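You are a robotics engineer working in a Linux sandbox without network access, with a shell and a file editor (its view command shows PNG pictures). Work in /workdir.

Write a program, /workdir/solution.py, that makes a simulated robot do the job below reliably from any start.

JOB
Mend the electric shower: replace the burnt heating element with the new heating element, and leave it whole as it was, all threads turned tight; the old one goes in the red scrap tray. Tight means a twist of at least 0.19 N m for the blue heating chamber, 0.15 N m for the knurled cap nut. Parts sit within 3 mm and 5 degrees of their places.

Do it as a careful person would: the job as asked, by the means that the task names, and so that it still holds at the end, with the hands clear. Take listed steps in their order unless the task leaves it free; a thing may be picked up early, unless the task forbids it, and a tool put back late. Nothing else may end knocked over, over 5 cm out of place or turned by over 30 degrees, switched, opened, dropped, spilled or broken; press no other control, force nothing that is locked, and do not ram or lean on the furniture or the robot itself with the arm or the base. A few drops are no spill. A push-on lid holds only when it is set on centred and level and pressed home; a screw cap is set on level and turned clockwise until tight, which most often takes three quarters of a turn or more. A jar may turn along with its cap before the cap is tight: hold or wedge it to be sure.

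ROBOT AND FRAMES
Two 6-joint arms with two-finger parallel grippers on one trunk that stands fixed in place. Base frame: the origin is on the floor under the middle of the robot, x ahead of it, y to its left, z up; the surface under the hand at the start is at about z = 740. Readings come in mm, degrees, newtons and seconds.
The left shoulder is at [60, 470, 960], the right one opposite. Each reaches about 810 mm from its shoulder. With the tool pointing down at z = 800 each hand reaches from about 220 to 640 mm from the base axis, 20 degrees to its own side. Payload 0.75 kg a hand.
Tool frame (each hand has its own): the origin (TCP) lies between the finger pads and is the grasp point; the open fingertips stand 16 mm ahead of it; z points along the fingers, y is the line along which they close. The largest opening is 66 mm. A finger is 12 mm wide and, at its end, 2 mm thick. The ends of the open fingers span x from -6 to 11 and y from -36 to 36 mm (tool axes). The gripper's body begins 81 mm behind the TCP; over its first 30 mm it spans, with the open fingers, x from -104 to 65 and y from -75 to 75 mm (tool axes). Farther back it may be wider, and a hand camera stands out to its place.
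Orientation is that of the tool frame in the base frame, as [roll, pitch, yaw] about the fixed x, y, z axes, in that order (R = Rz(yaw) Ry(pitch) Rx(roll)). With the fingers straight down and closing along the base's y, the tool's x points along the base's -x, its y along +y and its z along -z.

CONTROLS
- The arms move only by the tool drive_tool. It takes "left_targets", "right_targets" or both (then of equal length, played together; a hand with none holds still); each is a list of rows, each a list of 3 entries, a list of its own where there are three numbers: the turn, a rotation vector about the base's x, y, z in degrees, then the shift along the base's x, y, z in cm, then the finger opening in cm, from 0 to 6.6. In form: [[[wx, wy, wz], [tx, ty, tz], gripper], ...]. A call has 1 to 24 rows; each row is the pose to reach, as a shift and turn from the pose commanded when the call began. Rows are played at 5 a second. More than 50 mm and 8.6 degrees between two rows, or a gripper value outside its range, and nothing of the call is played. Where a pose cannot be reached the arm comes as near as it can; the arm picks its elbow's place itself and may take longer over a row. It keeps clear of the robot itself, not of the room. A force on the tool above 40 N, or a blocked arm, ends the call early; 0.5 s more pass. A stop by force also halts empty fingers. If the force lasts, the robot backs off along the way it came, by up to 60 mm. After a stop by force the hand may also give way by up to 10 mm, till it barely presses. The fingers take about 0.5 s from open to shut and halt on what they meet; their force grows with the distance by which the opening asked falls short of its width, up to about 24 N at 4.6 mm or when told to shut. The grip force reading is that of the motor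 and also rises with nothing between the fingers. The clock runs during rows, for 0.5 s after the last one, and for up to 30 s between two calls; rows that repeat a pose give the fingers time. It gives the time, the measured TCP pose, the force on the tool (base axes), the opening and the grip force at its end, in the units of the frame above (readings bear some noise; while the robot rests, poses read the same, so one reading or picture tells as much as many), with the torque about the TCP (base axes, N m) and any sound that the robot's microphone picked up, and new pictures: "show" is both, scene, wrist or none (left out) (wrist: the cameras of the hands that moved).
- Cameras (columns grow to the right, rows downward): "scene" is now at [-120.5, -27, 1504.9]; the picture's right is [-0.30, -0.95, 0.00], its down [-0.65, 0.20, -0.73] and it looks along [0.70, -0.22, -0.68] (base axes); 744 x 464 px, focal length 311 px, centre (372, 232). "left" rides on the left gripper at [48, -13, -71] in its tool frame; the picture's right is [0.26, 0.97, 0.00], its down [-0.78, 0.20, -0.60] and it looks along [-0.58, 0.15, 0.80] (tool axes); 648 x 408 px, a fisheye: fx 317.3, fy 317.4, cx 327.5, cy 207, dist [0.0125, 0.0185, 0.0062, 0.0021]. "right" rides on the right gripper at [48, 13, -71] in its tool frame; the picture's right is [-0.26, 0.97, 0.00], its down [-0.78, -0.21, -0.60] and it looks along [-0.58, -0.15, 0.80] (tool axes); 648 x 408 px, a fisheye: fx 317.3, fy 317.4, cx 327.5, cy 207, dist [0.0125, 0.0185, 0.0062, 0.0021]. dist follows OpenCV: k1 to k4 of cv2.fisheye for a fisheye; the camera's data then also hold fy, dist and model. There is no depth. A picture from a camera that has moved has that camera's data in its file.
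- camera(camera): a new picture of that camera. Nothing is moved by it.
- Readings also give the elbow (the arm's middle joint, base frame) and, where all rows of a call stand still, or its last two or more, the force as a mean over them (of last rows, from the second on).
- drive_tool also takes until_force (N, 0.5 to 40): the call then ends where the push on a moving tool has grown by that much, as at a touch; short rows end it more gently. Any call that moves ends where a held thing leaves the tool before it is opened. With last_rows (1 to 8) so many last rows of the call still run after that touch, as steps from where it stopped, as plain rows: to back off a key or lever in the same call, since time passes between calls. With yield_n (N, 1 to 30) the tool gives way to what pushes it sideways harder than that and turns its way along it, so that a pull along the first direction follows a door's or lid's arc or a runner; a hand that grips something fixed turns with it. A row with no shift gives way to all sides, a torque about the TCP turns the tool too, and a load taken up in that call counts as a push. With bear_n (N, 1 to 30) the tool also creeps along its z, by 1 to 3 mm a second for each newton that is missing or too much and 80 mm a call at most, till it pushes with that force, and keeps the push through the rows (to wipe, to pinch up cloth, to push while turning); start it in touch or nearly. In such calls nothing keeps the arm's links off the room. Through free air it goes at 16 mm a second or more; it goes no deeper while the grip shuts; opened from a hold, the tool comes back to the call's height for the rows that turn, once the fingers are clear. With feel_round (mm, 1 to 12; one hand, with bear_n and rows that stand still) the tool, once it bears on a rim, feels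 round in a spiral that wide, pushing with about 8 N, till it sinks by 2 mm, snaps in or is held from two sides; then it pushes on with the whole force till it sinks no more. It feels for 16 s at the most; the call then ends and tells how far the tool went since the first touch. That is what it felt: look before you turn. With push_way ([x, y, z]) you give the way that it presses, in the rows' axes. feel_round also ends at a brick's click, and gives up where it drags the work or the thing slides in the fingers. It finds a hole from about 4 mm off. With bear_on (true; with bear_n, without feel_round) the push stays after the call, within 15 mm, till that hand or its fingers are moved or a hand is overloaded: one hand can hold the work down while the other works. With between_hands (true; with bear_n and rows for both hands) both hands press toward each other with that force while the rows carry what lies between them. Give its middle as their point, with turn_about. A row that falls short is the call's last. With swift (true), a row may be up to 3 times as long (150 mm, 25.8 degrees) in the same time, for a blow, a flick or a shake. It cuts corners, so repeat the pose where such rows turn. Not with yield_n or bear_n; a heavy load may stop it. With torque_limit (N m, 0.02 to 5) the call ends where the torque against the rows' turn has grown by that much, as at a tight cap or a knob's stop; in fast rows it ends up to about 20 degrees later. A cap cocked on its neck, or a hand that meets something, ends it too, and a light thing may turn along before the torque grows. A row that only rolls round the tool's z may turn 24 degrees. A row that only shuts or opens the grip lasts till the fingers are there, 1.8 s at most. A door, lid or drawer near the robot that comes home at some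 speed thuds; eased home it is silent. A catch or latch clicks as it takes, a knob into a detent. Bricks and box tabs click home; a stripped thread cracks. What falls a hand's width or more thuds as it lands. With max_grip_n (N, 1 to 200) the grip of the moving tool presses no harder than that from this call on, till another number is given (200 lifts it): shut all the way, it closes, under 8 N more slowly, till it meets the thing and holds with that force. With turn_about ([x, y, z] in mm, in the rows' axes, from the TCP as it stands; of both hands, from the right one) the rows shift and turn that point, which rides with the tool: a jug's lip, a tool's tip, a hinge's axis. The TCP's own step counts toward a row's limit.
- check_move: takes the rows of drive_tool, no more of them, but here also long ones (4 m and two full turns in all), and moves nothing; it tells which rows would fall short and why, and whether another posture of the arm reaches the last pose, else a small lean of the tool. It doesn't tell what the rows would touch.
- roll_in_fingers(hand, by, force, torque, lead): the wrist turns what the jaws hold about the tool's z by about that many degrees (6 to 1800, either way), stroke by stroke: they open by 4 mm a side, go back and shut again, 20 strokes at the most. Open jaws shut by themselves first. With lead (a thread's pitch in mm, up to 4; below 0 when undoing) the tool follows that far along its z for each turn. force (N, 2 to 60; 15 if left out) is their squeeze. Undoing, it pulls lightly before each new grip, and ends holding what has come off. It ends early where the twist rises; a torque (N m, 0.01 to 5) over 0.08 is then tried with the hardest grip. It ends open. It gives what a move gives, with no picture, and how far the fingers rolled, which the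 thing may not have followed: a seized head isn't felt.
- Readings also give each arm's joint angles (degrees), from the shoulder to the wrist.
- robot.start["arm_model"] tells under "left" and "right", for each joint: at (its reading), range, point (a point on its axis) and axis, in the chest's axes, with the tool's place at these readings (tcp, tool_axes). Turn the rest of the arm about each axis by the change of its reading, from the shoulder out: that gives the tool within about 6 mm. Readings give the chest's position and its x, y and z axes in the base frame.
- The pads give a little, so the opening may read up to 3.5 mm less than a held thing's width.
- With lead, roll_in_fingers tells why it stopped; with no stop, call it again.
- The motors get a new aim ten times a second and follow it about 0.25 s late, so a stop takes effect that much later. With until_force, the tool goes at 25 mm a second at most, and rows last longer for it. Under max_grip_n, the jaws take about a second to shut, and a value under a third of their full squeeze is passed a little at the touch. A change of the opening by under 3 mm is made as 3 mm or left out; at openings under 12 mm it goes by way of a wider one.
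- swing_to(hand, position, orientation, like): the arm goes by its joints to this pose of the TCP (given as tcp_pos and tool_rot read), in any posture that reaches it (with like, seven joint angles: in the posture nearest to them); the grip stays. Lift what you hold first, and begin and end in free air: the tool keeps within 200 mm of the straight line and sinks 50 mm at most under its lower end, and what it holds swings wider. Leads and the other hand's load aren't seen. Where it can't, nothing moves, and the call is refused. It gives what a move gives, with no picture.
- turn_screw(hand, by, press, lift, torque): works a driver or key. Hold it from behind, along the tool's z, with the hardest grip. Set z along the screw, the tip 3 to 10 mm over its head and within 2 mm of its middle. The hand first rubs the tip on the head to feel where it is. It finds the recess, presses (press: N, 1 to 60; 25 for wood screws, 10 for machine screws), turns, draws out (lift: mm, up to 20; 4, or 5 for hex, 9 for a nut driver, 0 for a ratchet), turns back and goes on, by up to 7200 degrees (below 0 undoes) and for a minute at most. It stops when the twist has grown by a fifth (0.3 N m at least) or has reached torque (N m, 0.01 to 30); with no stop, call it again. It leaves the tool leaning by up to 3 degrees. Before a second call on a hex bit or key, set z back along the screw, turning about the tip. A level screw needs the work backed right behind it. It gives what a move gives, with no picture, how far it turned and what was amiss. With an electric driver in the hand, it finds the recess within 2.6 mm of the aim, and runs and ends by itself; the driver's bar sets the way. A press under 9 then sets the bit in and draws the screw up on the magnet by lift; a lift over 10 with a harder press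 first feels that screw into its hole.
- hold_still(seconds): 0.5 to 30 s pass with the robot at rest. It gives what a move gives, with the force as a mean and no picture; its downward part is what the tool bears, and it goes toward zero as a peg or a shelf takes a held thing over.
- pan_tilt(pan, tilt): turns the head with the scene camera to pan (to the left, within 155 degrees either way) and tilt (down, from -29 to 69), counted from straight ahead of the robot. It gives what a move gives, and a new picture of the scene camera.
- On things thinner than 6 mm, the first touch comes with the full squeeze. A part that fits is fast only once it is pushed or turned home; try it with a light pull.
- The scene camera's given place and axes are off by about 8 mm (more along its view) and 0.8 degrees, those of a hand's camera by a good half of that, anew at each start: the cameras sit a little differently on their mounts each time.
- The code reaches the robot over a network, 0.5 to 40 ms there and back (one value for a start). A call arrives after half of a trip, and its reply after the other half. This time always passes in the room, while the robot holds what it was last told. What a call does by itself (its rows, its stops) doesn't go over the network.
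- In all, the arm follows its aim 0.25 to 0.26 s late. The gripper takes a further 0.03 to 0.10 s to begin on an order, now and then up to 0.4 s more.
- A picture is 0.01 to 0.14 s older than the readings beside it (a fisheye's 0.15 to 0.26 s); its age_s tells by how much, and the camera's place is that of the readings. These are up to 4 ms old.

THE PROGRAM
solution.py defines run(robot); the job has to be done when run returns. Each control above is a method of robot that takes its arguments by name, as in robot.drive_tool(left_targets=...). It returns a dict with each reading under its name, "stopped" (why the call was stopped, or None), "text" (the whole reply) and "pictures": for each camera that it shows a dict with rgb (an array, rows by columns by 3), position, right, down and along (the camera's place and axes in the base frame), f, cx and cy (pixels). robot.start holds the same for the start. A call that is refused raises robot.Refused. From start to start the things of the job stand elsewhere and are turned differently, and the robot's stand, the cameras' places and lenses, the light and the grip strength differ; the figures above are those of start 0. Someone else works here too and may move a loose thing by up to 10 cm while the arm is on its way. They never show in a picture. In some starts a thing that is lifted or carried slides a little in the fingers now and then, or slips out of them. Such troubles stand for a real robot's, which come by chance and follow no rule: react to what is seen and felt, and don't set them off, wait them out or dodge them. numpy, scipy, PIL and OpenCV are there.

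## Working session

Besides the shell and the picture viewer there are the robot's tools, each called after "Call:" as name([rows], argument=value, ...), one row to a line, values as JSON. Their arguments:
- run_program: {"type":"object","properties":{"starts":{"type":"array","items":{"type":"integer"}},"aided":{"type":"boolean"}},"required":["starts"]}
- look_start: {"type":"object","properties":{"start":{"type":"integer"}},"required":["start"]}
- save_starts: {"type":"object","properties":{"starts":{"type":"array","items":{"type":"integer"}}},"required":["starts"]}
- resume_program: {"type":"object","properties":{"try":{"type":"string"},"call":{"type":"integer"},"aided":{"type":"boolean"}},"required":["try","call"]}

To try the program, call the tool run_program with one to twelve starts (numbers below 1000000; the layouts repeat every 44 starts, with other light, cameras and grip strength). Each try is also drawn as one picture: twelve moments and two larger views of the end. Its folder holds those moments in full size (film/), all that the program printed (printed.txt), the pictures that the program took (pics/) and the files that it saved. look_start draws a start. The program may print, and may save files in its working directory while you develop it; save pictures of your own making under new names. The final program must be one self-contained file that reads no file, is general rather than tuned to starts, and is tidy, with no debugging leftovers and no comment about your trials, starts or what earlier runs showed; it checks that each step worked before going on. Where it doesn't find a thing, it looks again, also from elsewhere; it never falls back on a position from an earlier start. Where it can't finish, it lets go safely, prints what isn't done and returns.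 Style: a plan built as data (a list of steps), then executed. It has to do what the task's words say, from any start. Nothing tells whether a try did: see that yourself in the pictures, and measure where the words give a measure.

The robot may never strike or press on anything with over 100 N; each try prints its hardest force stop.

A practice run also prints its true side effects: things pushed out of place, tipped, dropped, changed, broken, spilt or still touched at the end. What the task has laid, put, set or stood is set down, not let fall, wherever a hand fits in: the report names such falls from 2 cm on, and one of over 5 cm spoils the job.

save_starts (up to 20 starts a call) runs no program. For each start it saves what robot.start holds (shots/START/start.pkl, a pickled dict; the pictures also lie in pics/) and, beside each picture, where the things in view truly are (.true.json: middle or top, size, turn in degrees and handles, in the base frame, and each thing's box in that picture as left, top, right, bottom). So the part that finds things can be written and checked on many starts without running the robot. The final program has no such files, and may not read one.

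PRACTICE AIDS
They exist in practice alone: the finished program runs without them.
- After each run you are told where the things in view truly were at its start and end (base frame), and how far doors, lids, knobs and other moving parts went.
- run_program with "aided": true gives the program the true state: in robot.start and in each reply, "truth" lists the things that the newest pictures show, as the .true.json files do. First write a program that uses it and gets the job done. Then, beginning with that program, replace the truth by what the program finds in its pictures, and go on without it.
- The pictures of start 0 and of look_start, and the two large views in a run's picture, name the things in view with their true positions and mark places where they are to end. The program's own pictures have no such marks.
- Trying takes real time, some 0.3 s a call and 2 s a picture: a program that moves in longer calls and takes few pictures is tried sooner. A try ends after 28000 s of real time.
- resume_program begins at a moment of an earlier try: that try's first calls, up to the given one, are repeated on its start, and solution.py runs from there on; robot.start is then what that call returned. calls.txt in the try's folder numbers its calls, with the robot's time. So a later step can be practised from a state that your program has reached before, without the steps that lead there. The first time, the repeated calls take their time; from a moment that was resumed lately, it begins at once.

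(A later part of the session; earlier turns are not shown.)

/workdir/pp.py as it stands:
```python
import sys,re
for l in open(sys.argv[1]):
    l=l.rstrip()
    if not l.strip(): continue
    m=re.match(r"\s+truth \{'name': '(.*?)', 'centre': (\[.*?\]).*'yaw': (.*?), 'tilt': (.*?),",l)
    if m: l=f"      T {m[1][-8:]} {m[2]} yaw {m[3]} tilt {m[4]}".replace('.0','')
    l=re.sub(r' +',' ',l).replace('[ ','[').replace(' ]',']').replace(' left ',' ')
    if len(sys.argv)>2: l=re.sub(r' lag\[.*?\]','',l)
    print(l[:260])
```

Call:
run_program(starts=[25,26,27,28,29,30,31,32,33,34,35,36], aided=true)

```text
start 25: the program ran to its end; ended at 176 s after 109 calls; force stops 0; side effects: none; picture: runs/024_start25/film.png
truly, at the start (base frame, mm): grey spray plate middle [425.0, 145.0, 840.0], turned -90.0 degrees; new heating element middle [436.0, 13.0, 749.0], turned 174.0 degrees; knurled cap nut middle [425.0, 145.0, 868.0], turned -90.0 degrees; scrap top [369.0, -136.0, 744.0], turned -61.0 degrees; red scrap tray middle [369.0, -136.0, 752.0], turned -61.0 degrees; notched timber block middle [310.0, -300.0, 765.0], turned -86.0 degrees; red grommet middle [480.0, -260.0, 749.0], turned -90.0 degrees; leaflet middle [617.0, 165.0, 873.0], turned -95.0 degrees; punched steel stud middle [465.0, -340.0, 757.0], turned -3.0 degrees
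truly, at the end (base frame, mm): grey spray plate middle [425.0, 145.0, 840.0], turned -90.0 degrees; new heating element middle [416.0, 283.0, 763.0], turned -20.0 degrees; knurled cap nut middle [425.0, 145.0, 868.0], turned -90.0 degrees; scrap top [369.0, -136.0, 744.0], turned -61.0 degrees; leaflet middle [617.0, 165.0, 873.0], turned -95.0 degrees; head track middle [310.0, -560.0, 755.0], turned -92.0 degrees; yellow conduit middle [394.0, -535.0, 762.0], turned -90.0 degrees; notched timber block middle [310.0, -300.0, 765.0], turned -86.0 degrees; punched steel stud middle [465.0, -340.0, 757.0], turned -3.0 degrees; red grommet middle [480.0, -260.0, 749.0], turned -90.0 degrees; red scrap tray middle [369.0, -136.0, 752.0], turned -61.0 degrees

start 26: the program ran to its end; ended at 152 s after 105 calls; force stops 0; side effects: none; picture: runs/024_start26/film.png
truly, at the start (base frame, mm): grey spray plate middle [425.0, 45.0, 840.0], turned -90.0 degrees; new heating element middle [291.0, -74.0, 749.0], turned -52.0 degrees; knurled cap nut middle [425.0, 45.0, 868.0], turned -90.0 degrees; scrap top [433.0, -125.0, 744.0], turned 5.0 degrees; red scrap tray middle [433.0, -125.0, 752.0], turned 5.0 degrees; notched timber block middle [310.0, -400.0, 765.0], turned -86.0 degrees; red grommet middle [480.0, -360.0, 749.0], turned -90.0 degrees; punched steel stud middle [465.0, -440.0, 757.0], turned -3.0 degrees; leaflet middle [644.0, 131.0, 873.0], turned -103.0 degrees
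truly, at the end (base frame, mm): grey spray plate middle [425.0, 45.0, 840.0], turned -90.0 degrees; new heating element middle [397.0, 186.0, 763.0], turned 118.0 degrees; knurled cap nut middle [425.0, 45.0, 868.0], turned -90.0 degrees; scrap top [433.0, -125.0, 744.0], turned 5.0 degrees; leaflet middle [644.0, 131.0, 873.0], turned -103.0 degrees; notched timber block middle [310.0, -400.0, 765.0], turned -86.0 degrees; red scrap tray middle [433.0, -125.0, 752.0], turned 5.0 degrees; punched steel stud middle [465.0, -440.0, 757.0], turned -3.0 degrees; yellow conduit middle [394.0, -635.0, 762.0], turned -90.0 degrees; head track middle [310.0, -660.0, 755.0], turned -92.0 degrees; red grommet middle [480.0, -360.0, 749.0], turned -90.0 degrees

start 27: the program ran to its end; ended at 142 s after 99 calls; force stops 0; side effects: none; picture: runs/024_start27/film.png
truly, at the start (base frame, mm): grey spray plate middle [425.0, 45.0, 840.0], turned -90.0 degrees; new heating element middle [300.0, 85.0, 749.0], turned -164.0 degrees; knurled cap nut middle [425.0, 45.0, 868.0], turned -90.0 degrees; scrap top [365.0, -137.0, 744.0], turned -148.0 degrees; red scrap tray middle [365.0, -137.0, 752.0], turned -148.0 degrees; notched timber block middle [310.0, -400.0, 765.0], turned -86.0 degrees
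truly, at the end (base frame, mm): grey spray plate middle [425.0, 45.0, 840.0], turned -90.0 degrees; new heating element middle [409.0, 192.0, 763.0], turned -81.0 degrees; knurled cap nut middle [425.0, 45.0, 868.0], turned -90.0 degrees; scrap top [365.0, -137.0, 744.0], turned -148.0 degrees; notched timber block middle [310.0, -400.0, 765.0], turned -86.0 degrees; leaflet middle [649.0, -34.0, 873.0], turned -90.0 degrees; red scrap tray middle [365.0, -137.0, 752.0], turned -148.0 degrees; punched steel stud middle [465.0, -440.0, 757.0], turned -3.0 degrees; yellow conduit middle [394.0, -635.0, 762.0], turned -90.0 degrees; head track middle [310.0, -660.0, 755.0], turned -92.0 degrees; red grommet middle [480.0, -360.0, 749.0], turned -90.0 degrees

start 28: the program ran to its end; ended at 200 s after 122 calls; force stops 0; side effects: none; picture: runs/024_start28/film.png
truly, at the start (base frame, mm): grey spray plate middle [525.0, 145.0, 840.0], turned -90.0 degrees; new heating element middle [370.0, -97.0, 749.0], turned 77.0 degrees; knurled cap nut middle [525.0, 145.0, 868.0], turned -90.0 degrees; scrap top [484.0, -56.0, 744.0], turned 136.0 degrees; red scrap tray middle [484.0, -56.0, 752.0], turned 136.0 degrees; notched timber block middle [410.0, -300.0, 765.0], turned -86.0 degrees; leaflet middle [703.0, 182.0, 873.0], turned -90.0 degrees
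truly, at the end (base frame, mm): grey spray plate middle [525.0, 145.0, 840.0], turned -90.0 degrees; new heating element middle [450.0, 291.0, 763.0], turned -39.0 degrees; knurled cap nut middle [525.0, 145.0, 868.0], turned -90.0 degrees; scrap top [484.0, -56.0, 744.0], turned 136.0 degrees; leaflet middle [703.0, 182.0, 873.0], turned -90.0 degrees; head track middle [410.0, -560.0, 755.0], turned -92.0 degrees; yellow conduit middle [494.0, -535.0, 762.0], turned -90.0 degrees; notched timber block middle [410.0, -300.0, 765.0], turned -86.0 degrees; red scrap tray middle [484.0, -56.0, 752.0], turned 136.0 degrees; punched steel stud middle [565.0, -340.0, 757.0], turned -3.0 degrees

start 29: the program ran to its end; ended at 176 s after 111 calls; force stops 0; side effects: none; picture: runs/024_start29/film.png
truly, at the start (base frame, mm): grey spray plate middle [525.0, 195.0, 840.0], turned -90.0 degrees; new heating element middle [390.0, 141.0, 749.0], turned 158.0 degrees; knurled cap nut middle [525.0, 195.0, 868.0], turned -90.0 degrees; scrap top [533.0, 14.0, 744.0], turned 105.0 degrees; notched timber block middle [410.0, -250.0, 765.0], turned -86.0 degrees; red scrap tray middle [533.0, 14.0, 752.0], turned 105.0 degrees; red grommet middle [580.0, -210.0, 749.0], turned -90.0 degrees
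truly, at the end (base frame, mm): grey spray plate middle [525.0, 195.0, 840.0], turned -90.0 degrees; new heating element middle [475.0, 341.0, 763.0], turned -60.0 degrees; knurled cap nut middle [525.0, 195.0, 868.0], turned -90.0 degrees; scrap top [533.0, 14.0, 744.0], turned 105.0 degrees; head track middle [410.0, -510.0, 755.0], turned -92.0 degrees; leaflet middle [753.0, 147.0, 873.0], turned -96.0 degrees; red scrap tray middle [533.0, 14.0, 752.0], turned 105.0 degrees; yellow conduit middle [494.0, -485.0, 762.0], turned -90.0 degrees; notched timber block middle [410.0, -250.0, 765.0], turned -86.0 degrees; punched steel stud middle [565.0, -290.0, 757.0], turned -3.0 degrees

start 30: the program ran to its end; ended at 147 s after 104 calls; force stops 0; side effects: none; picture: runs/024_start30/film.png
truly, at the start (base frame, mm): grey spray plate middle [425.0, 45.0, 840.0], turned -90.0 degrees; new heating element middle [335.0, -60.0, 749.0], turned 91.0 degrees; knurled cap nut middle [425.0, 45.0, 868.0], turned -90.0 degrees; scrap top [417.0, -160.0, 744.0], turned -91.0 degrees; red scrap tray middle [417.0, -160.0, 752.0], turned -91.0 degrees; leaflet middle [647.0, -78.0, 873.0], turned -85.0 degrees; notched timber block middle [310.0, -400.0, 765.0], turned -86.0 degrees; red grommet middle [480.0, -360.0, 749.0], turned -90.0 degrees; punched steel stud middle [465.0, -440.0, 757.0], turned -3.0 degrees
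truly, at the end (base frame, mm): grey spray plate middle [425.0, 45.0, 840.0], turned -90.0 degrees; new heating element middle [393.0, 180.0, 763.0], turned 121.0 degrees; knurled cap nut middle [425.0, 45.0, 868.0], turned -90.0 degrees; scrap top [417.0, -160.0, 744.0], turned -91.0 degrees; notched timber block middle [310.0, -400.0, 765.0], turned -86.0 degrees; red scrap tray middle [417.0, -160.0, 752.0], turned -91.0 degrees; punched steel stud middle [465.0, -440.0, 757.0], turned -3.0 degrees; leaflet middle [647.0, -78.0, 873.0], turned -85.0 degrees; yellow conduit middle [394.0, -635.0, 762.0], turned -90.0 degrees; head track middle [310.0, -660.0, 755.0], turned -92.0 degrees; red grommet middle [480.0, -360.0, 749.0], turned -90.0 degrees

start 31: the program ran to its end; ended at 180 s after 109 calls; force stops 0; side effects: none; picture: runs/024_start31/film.png
truly, at the start (base frame, mm): grey spray plate middle [525.0, 145.0, 840.0], turned -90.0 degrees; new heating element middle [383.0, 59.0, 749.0], turned -2.0 degrees; knurled cap nut middle [525.0, 145.0, 868.0], turned -90.0 degrees; scrap top [507.0, -42.0, 744.0], turned 31.0 degrees; red scrap tray middle [507.0, -42.0, 752.0], turned 31.0 degrees; notched timber block middle [410.0, -300.0, 765.0], turned -86.0 degrees
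truly, at the end (base frame, mm): grey spray plate middle [525.0, 145.0, 840.0], turned -90.0 degrees; new heating element middle [450.0, 292.0, 763.0], turned 144.0 degrees; knurled cap nut middle [525.0, 145.0, 868.0], turned -90.0 degrees; scrap top [507.0, -42.0, 744.0], turned 31.0 degrees; leaflet middle [721.0, 182.0, 873.0], turned -88.0 degrees; head track middle [410.0, -560.0, 755.0], turned -92.0 degrees; red scrap tray middle [507.0, -42.0, 752.0], turned 31.0 degrees; yellow conduit middle [494.0, -535.0, 762.0], turned -90.0 degrees; notched timber block middle [410.0, -300.0, 765.0], turned -86.0 degrees; punched steel stud middle [565.0, -340.0, 757.0], turned -3.0 degrees

start 32: the program ran to its end; ended at 138 s after 105 calls; force stops 0; side effects: none; picture: runs/024_start32/film.png
truly, at the start (base frame, mm): grey spray plate middle [425.0, 45.0, 840.0], turned -90.0 degrees; new heating element middle [298.0, -69.0, 749.0], turned -152.0 degrees; knurled cap nut middle [425.0, 45.0, 868.0], turned -90.0 degrees; scrap top [372.0, -193.0, 744.0], turned -146.0 degrees; red scrap tray middle [372.0, -193.0, 752.0], turned -146.0 degrees; leaflet middle [616.0, -44.0, 873.0], turned -95.0 degrees; notched timber block middle [310.0, -400.0, 765.0], turned -86.0 degrees; red grommet middle [480.0, -360.0, 749.0], turned -90.0 degrees; punched steel stud middle [465.0, -440.0, 757.0], turned -3.0 degrees
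truly, at the end (base frame, mm): grey spray plate middle [425.0, 45.0, 840.0], turned -90.0 degrees; new heating element middle [396.0, 194.0, 763.0], turned 117.0 degrees; knurled cap nut middle [425.0, 45.0, 868.0], turned -90.0 degrees; scrap top [372.0, -193.0, 744.0], turned -146.0 degrees; notched timber block middle [310.0, -400.0, 765.0], turned -86.0 degrees; leaflet middle [616.0, -44.0, 873.0], turned -95.0 degrees; punched steel stud middle [465.0, -440.0, 757.0], turned -3.0 degrees; yellow conduit middle [394.0, -635.0, 762.0], turned -90.0 degrees; head track middle [310.0, -660.0, 755.0], turned -92.0 degrees; red grommet middle [480.0, -360.0, 749.0], turned -90.0 degrees; red scrap tray middle [372.0, -193.0, 752.0], turned -146.0 degrees

start 33: the program ran to its end; ended at 147 s after 105 calls; force stops 0; side effects: none; picture: runs/024_start33/film.png
truly, at the start (base frame, mm): grey spray plate middle [425.0, 95.0, 840.0], turned -90.0 degrees; new heating element middle [385.0, -10.0, 749.0], turned 48.0 degrees; knurled cap nut middle [425.0, 95.0, 868.0], turned -90.0 degrees; scrap top [404.0, -145.0, 744.0], turned 34.0 degrees; red scrap tray middle [404.0, -145.0, 752.0], turned 34.0 degrees; leaflet middle [615.0, -37.0, 873.0], turned -91.0 degrees; notched timber block middle [310.0, -350.0, 765.0], turned -86.0 degrees; red grommet middle [480.0, -310.0, 749.0], turned -90.0 degrees; punched steel stud middle [465.0, -390.0, 757.0], turned -3.0 degrees
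truly, at the end (base frame, mm): grey spray plate middle [425.0, 95.0, 840.0], turned -90.0 degrees; new heating element middle [417.0, 233.0, 763.0], turned -81.0 degrees; knurled cap nut middle [425.0, 95.0, 868.0], turned -90.0 degrees; scrap top [404.0, -145.0, 744.0], turned 34.0 degrees; leaflet middle [615.0, -37.0, 873.0], turned -91.0 degrees; notched timber block middle [310.0, -350.0, 765.0], turned -86.0 degrees; yellow conduit middle [394.0, -585.0, 762.0], turned -90.0 degrees; head track middle [310.0, -610.0, 755.0], turned -92.0 degrees; punched steel stud middle [465.0, -390.0, 757.0], turned -3.0 degrees; red scrap tray middle [404.0, -145.0, 752.0], turned 34.0 degrees; red grommet middle [480.0, -310.0, 749.0], turned -90.0 degrees

start 34: the program ran to its end; ended at 206 s after 129 calls; force stops 0; side effects: none; picture: runs/024_start34/film.png
truly, at the start (base frame, mm): grey spray plate middle [475.0, 95.0, 840.0], turned -90.0 degrees; new heating element middle [525.0, -98.0, 749.0], turned -84.0 degrees; knurled cap nut middle [475.0, 95.0, 868.0], turned -90.0 degrees; scrap top [387.0, -87.0, 744.0], turned 162.0 degrees; red scrap tray middle [387.0, -87.0, 752.0], turned 162.0 degrees; notched timber block middle [360.0, -350.0, 765.0], turned -86.0 degrees; red grommet middle [530.0, -310.0, 749.0], turned -90.0 degrees; leaflet middle [678.0, 37.0, 873.0], turned -87.0 degrees; punched steel stud middle [515.0, -390.0, 757.0], turned -3.0 degrees
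truly, at the end (base frame, mm): grey spray plate middle [475.0, 95.0, 840.0], turned -90.0 degrees; new heating element middle [454.0, 238.0, 763.0], turned -37.0 degrees; knurled cap nut middle [475.0, 95.0, 868.0], turned -90.0 degrees; scrap top [387.0, -87.0, 744.0], turned 162.0 degrees; leaflet middle [678.0, 37.0, 873.0], turned -87.0 degrees; notched timber block middle [360.0, -350.0, 765.0], turned -86.0 degrees; head track middle [360.0, -610.0, 755.0], turned -92.0 degrees; red scrap tray middle [387.0, -87.0, 752.0], turned 162.0 degrees; yellow conduit middle [444.0, -585.0, 762.0], turned -90.0 degrees; punched steel stud middle [515.0, -390.0, 757.0], turned -3.0 degrees; red grommet middle [530.0, -310.0, 749.0], turned -90.0 degrees

start 35: the program ran to its end; ended at 175 s after 105 calls; force stops 0; side effects: none; picture: runs/024_start35/film.png
truly, at the start (base frame, mm): grey spray plate middle [525.0, 145.0, 840.0], turned -90.0 degrees; new heating element middle [403.0, 85.0, 749.0], turned -84.0 degrees; knurled cap nut middle [525.0, 145.0, 868.0], turned -90.0 degrees; scrap top [515.0, -38.0, 744.0], turned 23.0 degrees; red scrap tray middle [515.0, -38.0, 752.0], turned 23.0 degrees; notched timber block middle [410.0, -300.0, 765.0], turned -86.0 degrees; red grommet middle [580.0, -260.0, 749.0], turned -90.0 degrees; punched steel stud middle [565.0, -340.0, 757.0], turned -3.0 degrees
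truly, at the end (base frame, mm): grey spray plate middle [525.0, 145.0, 840.0], turned -90.0 degrees; new heating element middle [390.0, 172.0, 763.0], turned -180.0 degrees; knurled cap nut middle [525.0, 145.0, 868.0], turned -90.0 degrees; scrap top [515.0, -38.0, 744.0], turned 23.0 degrees; red scrap tray middle [515.0, -38.0, 752.0], turned 23.0 degrees; head track middle [410.0, -560.0, 755.0], turned -92.0 degrees; yellow conduit middle [494.0, -535.0, 762.0], turned -90.0 degrees; leaflet middle [757.0, 67.0, 873.0], turned -108.0 degrees; notched timber block middle [410.0, -300.0, 765.0], turned -86.0 degrees; punched steel stud middle [565.0, -340.0, 757.0], turned -3.0 degrees

start 36: the program ran to its end; ended at 182 s after 111 calls; force stops 0; side effects: none; picture: runs/024_start36/film.png
truly, at the start (base frame, mm): grey spray plate middle [525.0, 145.0, 840.0], turned -90.0 degrees; new heating element middle [392.0, 99.0, 749.0], turned -44.0 degrees; knurled cap nut middle [525.0, 145.0, 868.0], turned -90.0 degrees; scrap top [469.0, -20.0, 744.0], turned 100.0 degrees; red scrap tray middle [469.0, -20.0, 752.0], turned 100.0 degrees; notched timber block middle [410.0, -300.0, 765.0], turned -86.0 degrees; red grommet middle [580.0, -260.0, 749.0], turned -90.0 degrees; punched steel stud middle [565.0, -340.0, 757.0], turned -3.0 degrees
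truly, at the end (base frame, mm): grey spray plate middle [525.0, 145.0, 840.0], turned -90.0 degrees; new heating element middle [506.0, 296.0, 763.0], turned -39.0 degrees; knurled cap nut middle [525.0, 145.0, 868.0], turned -90.0 degrees; scrap top [469.0, -20.0, 744.0], turned 100.0 degrees; leaflet middle [768.0, 233.0, 873.0], turned -101.0 degrees; red scrap tray middle [469.0, -20.0, 752.0], turned 100.0 degrees; head track middle [410.0, -560.0, 755.0], turned -92.0 degrees; yellow conduit middle [494.0, -535.0, 762.0], turned -90.0 degrees; notched timber block middle [410.0, -300.0, 765.0], turned -86.0 degrees; punched steel stud middle [565.0, -340.0, 757.0], turned -3.0 degrees
```

```bash
cd /workdir && cat mk.sh && ./mk.sh && wc -l src/*.py solution.py && ls runs | tail -20 && cat lg.sh tr.sh inj.py
```

```text
#!/bin/bash
# mk.sh [state file to resume from]
cat src/[a-z]_*.py src/dbg.py > solution.py
[ -n "$1" ] && echo "RESUME = '/workdir/$1'" >> solution.py
python3 -c "import ast;ast.parse(open('solution.py').read())"
   157 src/a_geom.py
   305 src/b_arm.py
    84 src/c_plate.py
   150 src/d_shapes.py
    73 src/dbg.py
   212 src/e_bench.py
   190 src/f_parts.py
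   414 src/g_hands.py
   385 src/h_job.py
  1970 solution.py
  3940 total
023_start17
023_start18
023_start19
023_start20
023_start21
023_start22
023_start23
023_start24
024_start25
024_start26
024_start27
024_start28
024_start29
024_start30
024_start31
024_start32
024_start33
024_start34
024_start35
024_start36
#!/bin/bash
f=runs/$1/log.txt; [ -f $f ] || f=runs/$1/printed.txt
grep -v "NOTE.*the hardest at [0-9]* N$" $f | python3 pp.py /dev/stdin | sed -n "/=== ${2:-0} /,/=== ${3:-99} /p" | grep -v '^ \[v' | cut -c1-${4:-210}
#!/bin/bash
# tr.sh run from to [width]
awk -v a=$2 -v b=$3 '{t=substr($2,3)+0; if(t>=a&&t<=b)print}' runs/$1/trace.txt | sed -E "s/  */ /g; s/\[ /[/g; s/ \]/]/g; s/stops so far: [0-9]+, the hardest at [0-9]+ N( \| )?//; s/\((left|right) hand\): the //" | cut -c1-${4:-235}

# injected slips (practice only)
_follow = Arm.follow
INJ = dict(left=2, rng=None)
def follow(self, path, free=True, **options):
    if INJ['rng'] is None: INJ['rng'] = np.random.default_rng(int(abs(sum(self.robot.start['left_tcp_pos'])) * 10))
    rng = INJ['rng']
    if self.load and INJ['left'] and self.width > 6 and len(path) >= 3 and self.load.name in NAMES and rng.random() < CHANCE:
        INJ['left'] -= 1
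        k = rng.integers(1, len(path) + 1)
        _follow(self, path[:k], free, **options)
        print('trouble INJECT', self.load.name, ((self.pose @ self.load.hold)[:3, 3] - JOB[0].base.pose[:3, 3]).round())
        self.play([self.command] * 4, min(self.width + 7, OPEN)); self.play([self.command] * 4); self.play([self.command] * 3, 0)
        return
    _follow(self, path, free, **options)
Arm.follow = follow
JOB = []
_init = Job.__init__
def init(self, robot): _init(self, robot); JOB.append(self)
Job.__init__ = init
NAMES = ('cap nut', 'spray plate', 'heating chamber', 'burnt element', 'new element'); CHANCE = 0.09
```

```bash
cd /workdir && cat src/a_geom.py src/b_arm.py
```

```text
from collections import namedtuple
from functools import cached_property, lru_cache
from itertools import product

import cv2
import numpy as np
from numpy.linalg import inv, norm
from scipy import ndimage
from scipy.optimize import least_squares
from scipy.spatial import cKDTree
from scipy.spatial.transform import Rotation

UP = np.array([0.0, 0.0, 1.0])
DOWN = np.diag([-1.0, 1.0, -1.0])


class Trouble(Exception):
    """A step did not work."""


# ---------------------------------------------------------------- geometry (mm, degrees)

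def turn(vector):
    return Rotation.from_rotvec(np.array(vector, float), degrees=True).as_matrix()


def turn_of(matrix):
    return Rotation.from_matrix(matrix).as_rotvec(degrees=True)


def rot_y(angle):
    c, s = np.cos(np.radians(angle)), np.sin(np.radians(angle))
    return np.array([[c, 0, s], [0, 1.0, 0], [-s, 0, c]])


def rot_z(angle):
    c, s = np.cos(np.radians(angle)), np.sin(np.radians(angle))
    return np.array([[c, -s, 0], [s, c, 0], [0, 0, 1.0]])


def frame(rotation=np.eye(3), place=(0, 0, 0)):
    pose = np.eye(4)
    pose[:3, :3], pose[:3, 3] = rotation, place
    return pose


def frame_of(six):
    return frame(turn(six[3:6]), six[:3])


def six_of(pose):
    return np.r_[pose[:3, 3], turn_of(pose[:3, :3])]


def carry(pose, points):
    return np.asarray(points, float) @ pose[:3, :3].T + pose[:3, 3]


def shifted(pose, shift):
    return frame(pose[:3, :3], pose[:3, 3] + shift)


def raised(pose, height):
    return shifted(pose, height * UP)


def gap(pose, goal):
    """Shift and turn from one pose to another, in base axes."""
    return np.r_[goal[:3, 3] - pose[:3, 3], turn_of(goal[:3, :3] @ pose[:3, :3].T)]


def heading(vector):
    return np.degrees(np.arctan2(vector[1], vector[0]))


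def wrap(angle, period=360.0):
    return (angle + period / 2) % period - period / 2


def unit(vector):
    return np.asarray(vector, float) / norm(vector)


def level(angle):
    return rot_z(angle)[:, 0]


def aim(place, yaw, lean=0.0, roll=0.0):
    """Tool pose at a place: pointing down, leaning toward a heading, rolled about its own axis."""
    return frame(rot_z(yaw) @ rot_y(-lean) @ rot_z(roll) @ DOWN, place)


def slope(pose):
    """Angle between a pose's z and the vertical line."""
    return np.degrees(np.arccos(min(1.0, abs(pose[2, 2]))))


# ---------------------------------------------------------------- pictures

class View:
    """A picture with its lens and the best known pose of its camera."""

    def __init__(self, picture, pose=None):
        self.rgb = picture["rgb"]
        self.focal = np.array([picture["f"], picture.get("fy", picture["f"])])
        self.centre = np.array([picture["cx"], picture["cy"]])
        self.dist = picture.get("dist")
        u, _, v = np.linalg.svd(np.c_[picture["right"], picture["down"], picture["along"]])
        self.given = frame(u @ v, picture["position"])
        self.pose = self.given if pose is None else pose
        self.arm = self.joints = self.tool = self.width = None

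    @cached_property
    def tones(self):
        return cv2.GaussianBlur(np.log(self.rgb.astype(np.float32) + 25), (0, 0), 0.8)

    def bend(self, angle):
        k, square = self.dist, angle * angle
        return angle * (1 + square * (k[0] + square * (k[1] + square * (k[2] + square * k[3]))))

    def pixels(self, points, pose=None):
        pose = self.pose if pose is None else pose
        local = (np.asarray(points, float) - pose[:3, 3]) @ pose[:3, :3]
        if self.dist is None:
            return local[..., :2] / np.maximum(local[..., 2:], 1.0) * self.focal + self.centre
        side = np.hypot(local[..., 0], local[..., 1]) + 1e-9
        scale = self.bend(np.arctan2(side, local[..., 2])) / side
        return local[..., :2] * scale[..., None] * self.focal + self.centre

    def rays(self, pixels):
        flat = (np.asarray(pixels, float) - self.centre) / self.focal
        side = norm(flat, axis=-1, keepdims=True) + 1e-9
        if self.dist is None:
            angle = np.arctan(side)
        else:
            angles = np.linspace(0, 1.6, 801)
            angle = np.interp(side, self.bend(angles), angles)
        return np.concatenate([flat / side * np.sin(angle), np.cos(angle)], -1) @ self.pose[:3, :3].T

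    def on_plane(self, pixels, plane):
        """Where the rays of some pixels meet the xy plane of a pose, in its axes."""
        rays, eye = self.rays(pixels) @ plane[:3, :3], carry(inv(plane), self.pose[:3, 3])
        return (eye - rays * eye[2] / np.minimum(rays[..., 2:], -1e-3))[..., :2]

    def shows(self, pixels, margin=2):
        rows, columns = self.rgb.shape[:2]
        return ((pixels >= margin) & (pixels <= np.array([columns, rows]) - 1 - margin)).all(-1)


def sample(image, pixels):
    """Image values at an array of pixel places."""
    flat = np.asarray(pixels, np.float32).reshape(-1, 2)
    padded = np.resize(np.clip(flat, -9, 9999), (-(-len(flat) // 1024), 1024, 2))
    values = cv2.remap(image, padded, None, cv2.INTER_LINEAR, borderMode=cv2.BORDER_REPLICATE)
    return values.reshape((-1,) + image.shape[2:])[:len(flat)].reshape(np.shape(pixels)[:-1] + image.shape[2:])


# ---------------------------------------------------------------- arms

SIDE = {"left": -1, "right": 1}
UPPER_ARM, FOREARM, HAND = np.array([60.0, 0.0, 300.0]), 300.0, 199.7
REACH = 599.0
JOINT_LOW = np.array([-170, -100, 14, -170, -100, -168.0])
JOINT_HIGH = np.array([170, 67, 170, 170, 121, 168.0])
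# Friction leaves a joint at its command plus one of these, by the way it last moved.
LAG_RISING = np.array([-0.12, 0.30, -0.05, -0.15, -0.15, -0.22])
LAG_FALLING = np.array([0.17, 2.00, 0.70, 0.22, 0.30, 0.18])
LAG_AT_EASE = (LAG_RISING + LAG_FALLING) / 2
STIFFNESS = 7.0  # N m per degree, at shoulder and elbow
OPEN = 66.0
FINGER_END = 16.0


def shoulder(hand):
    return np.array([60.0, -470.0 * SIDE[hand], 960.0])


def forward(hand, joints, jacobian=False):
    """Tool pose at these joint angles; on request also its change per degree of each joint."""
    side, base = SIDE[hand], shoulder(hand)
    waist = rot_z(side * joints[0])
    upper = waist @ rot_y(joints[1])
    fore = upper @ rot_y(joints[2])
    rolled = fore @ rot_z(side * joints[3])
    bent = rolled @ rot_y(joints[4])
    elbow = base + upper @ UPPER_ARM
    wrist = elbow + fore[:, 2] * FOREARM
    pose = frame(bent @ rot_z(side * joints[5]), wrist + bent[:, 2] * HAND)
    if not jacobian:
        return pose
    axes = np.array([side * UP, waist[:, 1], waist[:, 1], side * fore[:, 2], rolled[:, 1], side * bent[:, 2]])
    levers = pose[:3, 3] - np.array([base, base, elbow, wrist, wrist, wrist])
    return pose, np.vstack([np.radians(np.cross(axes, levers)).T, axes.T])


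def inverse(hand, pose, near=None):
    """Joint angles for a tool pose (elbow up, wrist unflipped), or None if it is out of reach."""
    side = SIDE[hand]
    wrist = pose[:3, 3] - pose[:3, 2] * HAND - shoulder(hand)
    span, upper = norm(wrist), norm(UPPER_ARM)
    if not 150 < span < upper + FOREARM - 0.5:
        return None
    crook = np.degrees(np.arctan2(UPPER_ARM[0], UPPER_ARM[2]))
    at_shoulder = np.degrees(np.arccos((upper ** 2 + span ** 2 - FOREARM ** 2) / (2 * upper * span)))
    at_elbow = np.degrees(np.arccos((span ** 2 - upper ** 2 - FOREARM ** 2) / (2 * upper * FOREARM)))
    lift, bend = np.degrees(np.arccos(wrist[2] / span)) - at_shoulder - crook, at_elbow + crook
    rest = (rot_z(heading(wrist)) @ rot_y(lift + bend)).T @ pose[:3, :3]
    joints = np.array([side * heading(wrist), lift, bend, side * heading(rest[:, 2]),
                       np.degrees(np.arccos(np.clip(rest[2, 2], -1, 1))),
                       side * np.degrees(np.arctan2(rest[2, 1], -rest[2, 0]))])
    return joints if near is None else near + wrap(joints - near)


def strain(joints):
    """How awkward a posture is; infinite at full stretch, near a joint's end or with a straight wrist."""
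    roll, bend, spin = np.abs(joints[3:])
    if joints[1] > 65 or joints[2] < 31 or roll > 110 or not 20 < bend < 116 or spin > 163:
        return np.inf
    near_end = np.maximum(0, [2 * (joints[1] - 61), 37 - joints[2], 25 - bend, bend - 108, (roll - 95) / 2, spin - 155]).sum()
    return near_end + 0.3 * max(0, 55 - joints[2]) + 0.3 * max(0, 50 - bend) + 0.05 * roll + 0.02 * spin


def finger_section(back):
    """Least x, greatest x and thickness of a finger (tool axes) this far from its end."""
    return -3 - 0.13 * back, 8 + 0.23 * back, 2 + 0.38 * back


@lru_cache
def hand_points(opening):
    """Points on the hand (tool frame), each with the room that it needs; the finger ends come first."""
    points = []
    for back in (0, 8, 16, 28, 42, 58, 76, 97):
        low, high, thick = finger_section(back)
        points += [(x, side * (opening / 2 + y), FINGER_END - back, 1.5 + back / 40)
                   for x in (low, high) for y in (0, thick) for side in (-1, 1)]
    points += [(x, y, z, 4) for x in (-25, 25) for y in range(-75, 76, 25) for z in (-81, -111)]
    points += [(x, y, z, 4) for x, z in ((64, -60), (40, -75), (65, -100), (-65, -83), (-104, -83), (-104, -130))
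               for y in (-24, 0, 24)]
    return np.array(points + [(0, 0, -140, 40), (0, 0, -HAND, 45)], float)


class Arm:
    """One arm: its readings, its calibration, and moves that make up for joint friction."""

    def __init__(self, robot, hand):
        self.robot, self.hand = robot, hand
        self.offsets, self.stand, self.calibrated = np.zeros(6), np.eye(4), False
        self.snapped = False
        self.take(robot.start)
        self.given_mount = inv(forward(hand, self.joints)) @ View(robot.start["pictures"][hand]).given
        self.mount = self.given_mount
        self.command = self.joints - LAG_AT_EASE
        self.opening, self.load = OPEN, None

    def take(self, reply):
        """Keep a reply's readings; the tool pose refines the coarsely rounded joint angles."""
        self.stopped, self.text = reply["stopped"], reply["text"]
        self.snapped |= "snap" in self.text
        self.reply = reply  # DEBUG
        read = lambda name: np.array(reply[f"{self.hand}_{name}"], float)
        joints = np.delete(read("joint angles"), 2)
        pose, jacobian = forward(self.hand, joints, True)
        tool = frame(Rotation.from_euler("xyz", read("tool_rot"), degrees=True).as_matrix(), read("tcp_pos"))
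        weights = np.repeat([0.4, 0.7], 3)
        self.joints = joints + np.linalg.lstsq(np.vstack([jacobian * weights[:, None], np.eye(6)]),
                                               np.r_[gap(pose, tool) * weights, np.zeros(6)], rcond=None)[0]
        self.force, self.torque, self.width = read("force"), read("ft_torque"), float(read("grip_width"))

    def pose_at(self, joints):
        return self.stand @ forward(self.hand, joints + self.offsets)

    @property
    def pose(self):
        return self.pose_at(self.joints)

    @property
    def shoulder(self):
        return carry(self.stand, shoulder(self.hand))

    def solve(self, pose, near=None):
        """Joint readings at which the tool truly has this pose, or None."""
        joints = inverse(self.hand, inv(self.stand) @ pose, None if near is None else near + self.offsets)
        if joints is None:
            return None
        joints = joints - self.offsets
        return joints if (joints > JOINT_LOW).all() and (joints < JOINT_HIGH).all() else None

    def facing(self, place, roll=0.0, lean=0.0):
        """Tool pose at a place, leaning outward and rolled as seen from the shoulder."""
        return aim(place, heading(place - self.shoulder), lean, roll)

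    def wound(self, place, angle):
        """Tool pose at a place, pointing down, with the last joint at this reading."""
        return self.facing(place, -SIDE[self.hand] * (angle + self.offsets[5]))

    def within_reach(self, pose, spare=0.0):
        """The pose, drawn in toward the shoulder as far as it must be."""
        wrist = pose[:3, 3] - pose[:3, 2] * HAND - self.shoulder
        excess = norm(wrist[:2]) - np.sqrt((REACH - spare) ** 2 - wrist[2] ** 2)
        return shifted(pose, -max(0.0, excess) * level(heading(wrist)))

    def body(self, joints, opening):
        """Points on hand and forearm (base frame), and the room that each needs."""
        tool, points = self.pose_at(joints), hand_points(opening)
        wrist = carry(tool, points[-1, :3])
        forearm = rot_z(SIDE[self.hand] * joints[0]) @ rot_y(joints[1] + joints[2])[:, 2]
        return (np.vstack([carry(tool, points[:, :3]), wrist - np.outer([60, 120, 180], forearm)]),
                np.r_[points[:, 3], 35, 35, 35])

    def play(self, commands, opening=None, **options):
        """Send commanded joint angles as rows."""
        if opening is not None:
            self.opening = float(np.clip(opening, 0, OPEN))
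        for first in range(0, len(commands), 24):
            part, start = commands[first:first + 24], forward(self.hand, self.command)
            steps = [gap(start, forward(self.hand, joints)) for joints in part]
            rows = [[step[3:].tolist(), (step[:3] / 10).tolist(), self.opening / 10] for step in steps]
            self.take(self.robot.drive_tool(**{f"{self.hand}_targets": rows}, **options))
            self.command = part[-1].copy()
            if self.stopped or "bear_n" in options:
                self.command = self.joints - (0 if "measured one" in self.text else LAG_AT_EASE)
            trace(self, len(part), options)  # DEBUG
            if self.stopped:
                break

    def with_slack(self, path):
        """Commands under which the joints follow a path in spite of their friction."""
        commands, last, command = [], self.joints, self.command
        for joints in path:
            moves = np.abs(joints - last) > 0.04
            command = np.where(moves, joints - np.where(joints > last, LAG_RISING, LAG_FALLING), command)
            last = np.where(moves, joints, last)
            commands.append(command)
        return commands

    def paced(self, commands, step=45.0, swing=8.0):
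        """The same commands with rows put in between wherever a step is too long."""
        rows, last = [], self.command
        for command in commands:
            change = gap(forward(self.hand, last), forward(self.hand, command))
            count = int(max(norm(change[:3]) / step, norm(change[3:]) / swing)) + 1
            rows += [last + (command - last) * (i + 1) / count for i in range(count)]
            last = command
        return rows

    def line(self, goal, step):
        """Joint angles that take the tool along the straight line to a goal."""
        start, end, path = self.pose[:3, 3], self.solve(goal), []
        if end is not None:
            count = int(max(norm(goal[:3, 3] - start) / step, np.abs(end - self.joints).max() / 7.5)) + 1
            for share in np.arange(1, count + 1) / count:
                joints = self.joints + (end - self.joints) * share
                path.append(self.solve(frame(self.pose_at(joints)[:3, :3], start + (goal[:3, 3] - start) * share), joints))
        if end is None or any(joints is None for joints in path):
            raise Trouble(f"the {self.hand} arm cannot reach {goal[:3, 3].round()}")
        return path

    def upward(self, joints, height):
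        """Joint angles that raise the tool from a posture to a height, as straight as reach allows."""
        pose, path = self.pose_at(joints), [joints]
        rise = height - pose[2, 3]
        for lift in np.linspace(0, rise, int(rise / 25) + 2)[1:] if rise > 1 else ():
            higher = self.solve(self.within_reach(raised(pose, lift)), path[-1])
            if higher is None or higher[4] < 15:
                break
            path.append(higher)
        return path

    def tucked(self, joints):
        """A posture high up near the shoulder, with the waist and the last joint as in the given one."""
        return self.solve(self.wound(self.shoulder + 270 * level(SIDE[self.hand] * joints[0]) + 100 * UP, joints[5]), joints)

    def across(self, start, end):
        """Joint angles in even steps after one posture, up to another."""
        count = int(max(norm(self.pose_at(end)[:3, 3] - self.pose_at(start)[:3, 3]) / 32,
                        np.abs(end - start).max() / 7)) + 1
        return list(np.linspace(start, end, count + 1))[1:]

    def follow(self, path, free=True, **options):
        """Run along joint angles. In free air, learn where each joint now stands in its slack."""
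        before = self.joints
        rows = self.paced(self.with_slack(path))
        self.play(rows + rows[-1:], **options)
        if free and not self.stopped:
            last = path[-1] - ([before] + path)[max(0, len(path) - 3)]
            lag = np.clip(self.joints - self.command, LAG_RISING, LAG_FALLING)
            moved = (np.abs(self.joints - before) > 0.08) & (np.abs(last) > 0.04)
            self.command = self.joints - np.where(moved, np.where(last > 0, LAG_RISING, LAG_FALLING), lag)

    def move(self, goal, step=35.0, **options):
        self.follow(self.line(goal, step), **options)

    def settle(self, goal, sideways=0.9, upright=1.5, tries=6):
        """Correct the pose until the tool stands at the goal; the last sideways bit is the wrist's."""
        for _ in range(tries):
            miss = gap(self.pose, goal)
            if abs(miss[2]) > upright or norm(miss[:2]) > 2.5 or norm(miss[3:]) > 0.9:
                self.move(goal)
            elif norm(miss[:2]) > sideways:
                jacobian = forward(self.hand, self.joints + self.offsets, True)[1]
                nudge = np.linalg.lstsq(jacobian[np.ix_([0, 1, 5], [3, 4, 5])], miss[[0, 1, 5]], rcond=0.02)[0]
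                self.follow([self.joints + np.r_[0, 0, 0, nudge]])
            else:
                break

    def relax(self):
        """Bring the commands to the middle of the joints' slack, so that nothing creeps or presses."""
        self.play(self.paced([self.joints - LAG_AT_EASE]))

    def lower(self, goal, over, under):
        """Go down in short stages, from `over` a pose to `under` it; tells whether something stopped the tool."""
        for height in np.linspace(over - 3.5, -under, int((over + under - 4) // 5.5) + 2):
            before = self.pose[2, 3]
            self.follow(self.line(raised(goal, height), 3), free=False)
            short, stuck = self.pose[2, 3] - goal[2, 3] - height, self.pose[2, 3] > before - 1
            if self.stopped or short > 1.8 and self.force[2] > 4.5 or short > 3 and stuck:
                return True
        return False

    def lean_on(self, force):
        """Change of the commands that presses the tool straight down with this force."""
        levers = np.degrees(forward(self.hand, self.joints, True)[1][2]) / 1000
        return -force * levers / STIFFNESS * [0, 1, 1, 0, 0, 0]

    def bear(self, force):
        """Press straight down on what the tool touches."""
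        self.play([np.where([0, 1, 0, 0, 0, 0], self.joints - LAG_RISING, self.command) + self.lean_on(0.6 * force)])
        for _ in range(5):
            if self.stopped or self.force[2] > force - 2:
                break
            self.play([self.command + self.lean_on(min(force - self.force[2], 10))])

    def roll(self, angle, step=22.0, sink=0.0, **options):
        """Turn the last joint to a reading, while the command sinks by some millimetres."""
        sinking = np.array([0, -sink / forward(self.hand, self.joints, True)[1][2, 1], 0, 0, 0, 0])
        change = np.r_[sinking[:5], angle - self.command[5]]
        count = int(abs(change[5]) / step) + 1
        self.play([self.command + change * (i + 1) / count for i in range(count)], **options)

    def grip(self, opening):
        """Set the fingers with the arm at ease; gives the width that they stop at."""
        for _ in range(3):
            if opening == self.opening and not self.stopped:
                break
            if np.abs(self.joints - LAG_AT_EASE - self.command).max() > 1.3:
                self.relax()
            self.play([self.joints - LAG_AT_EASE] * 2, opening)
        return self.width

    def look(self):
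        """A picture from the hand, taken at rest."""
        for _ in range(3):
            before = self.pose
            self.play([self.command])
            if norm(gap(before, self.pose)[:3]) < 0.7:
                break
        view = View(self.robot.camera(camera=self.hand)["pictures"][self.hand], self.pose @ self.mount)
        view.arm, view.joints, view.tool, view.width = self, self.joints, self.pose, self.width
        keep(view, self)  # DEBUG
        return view
```

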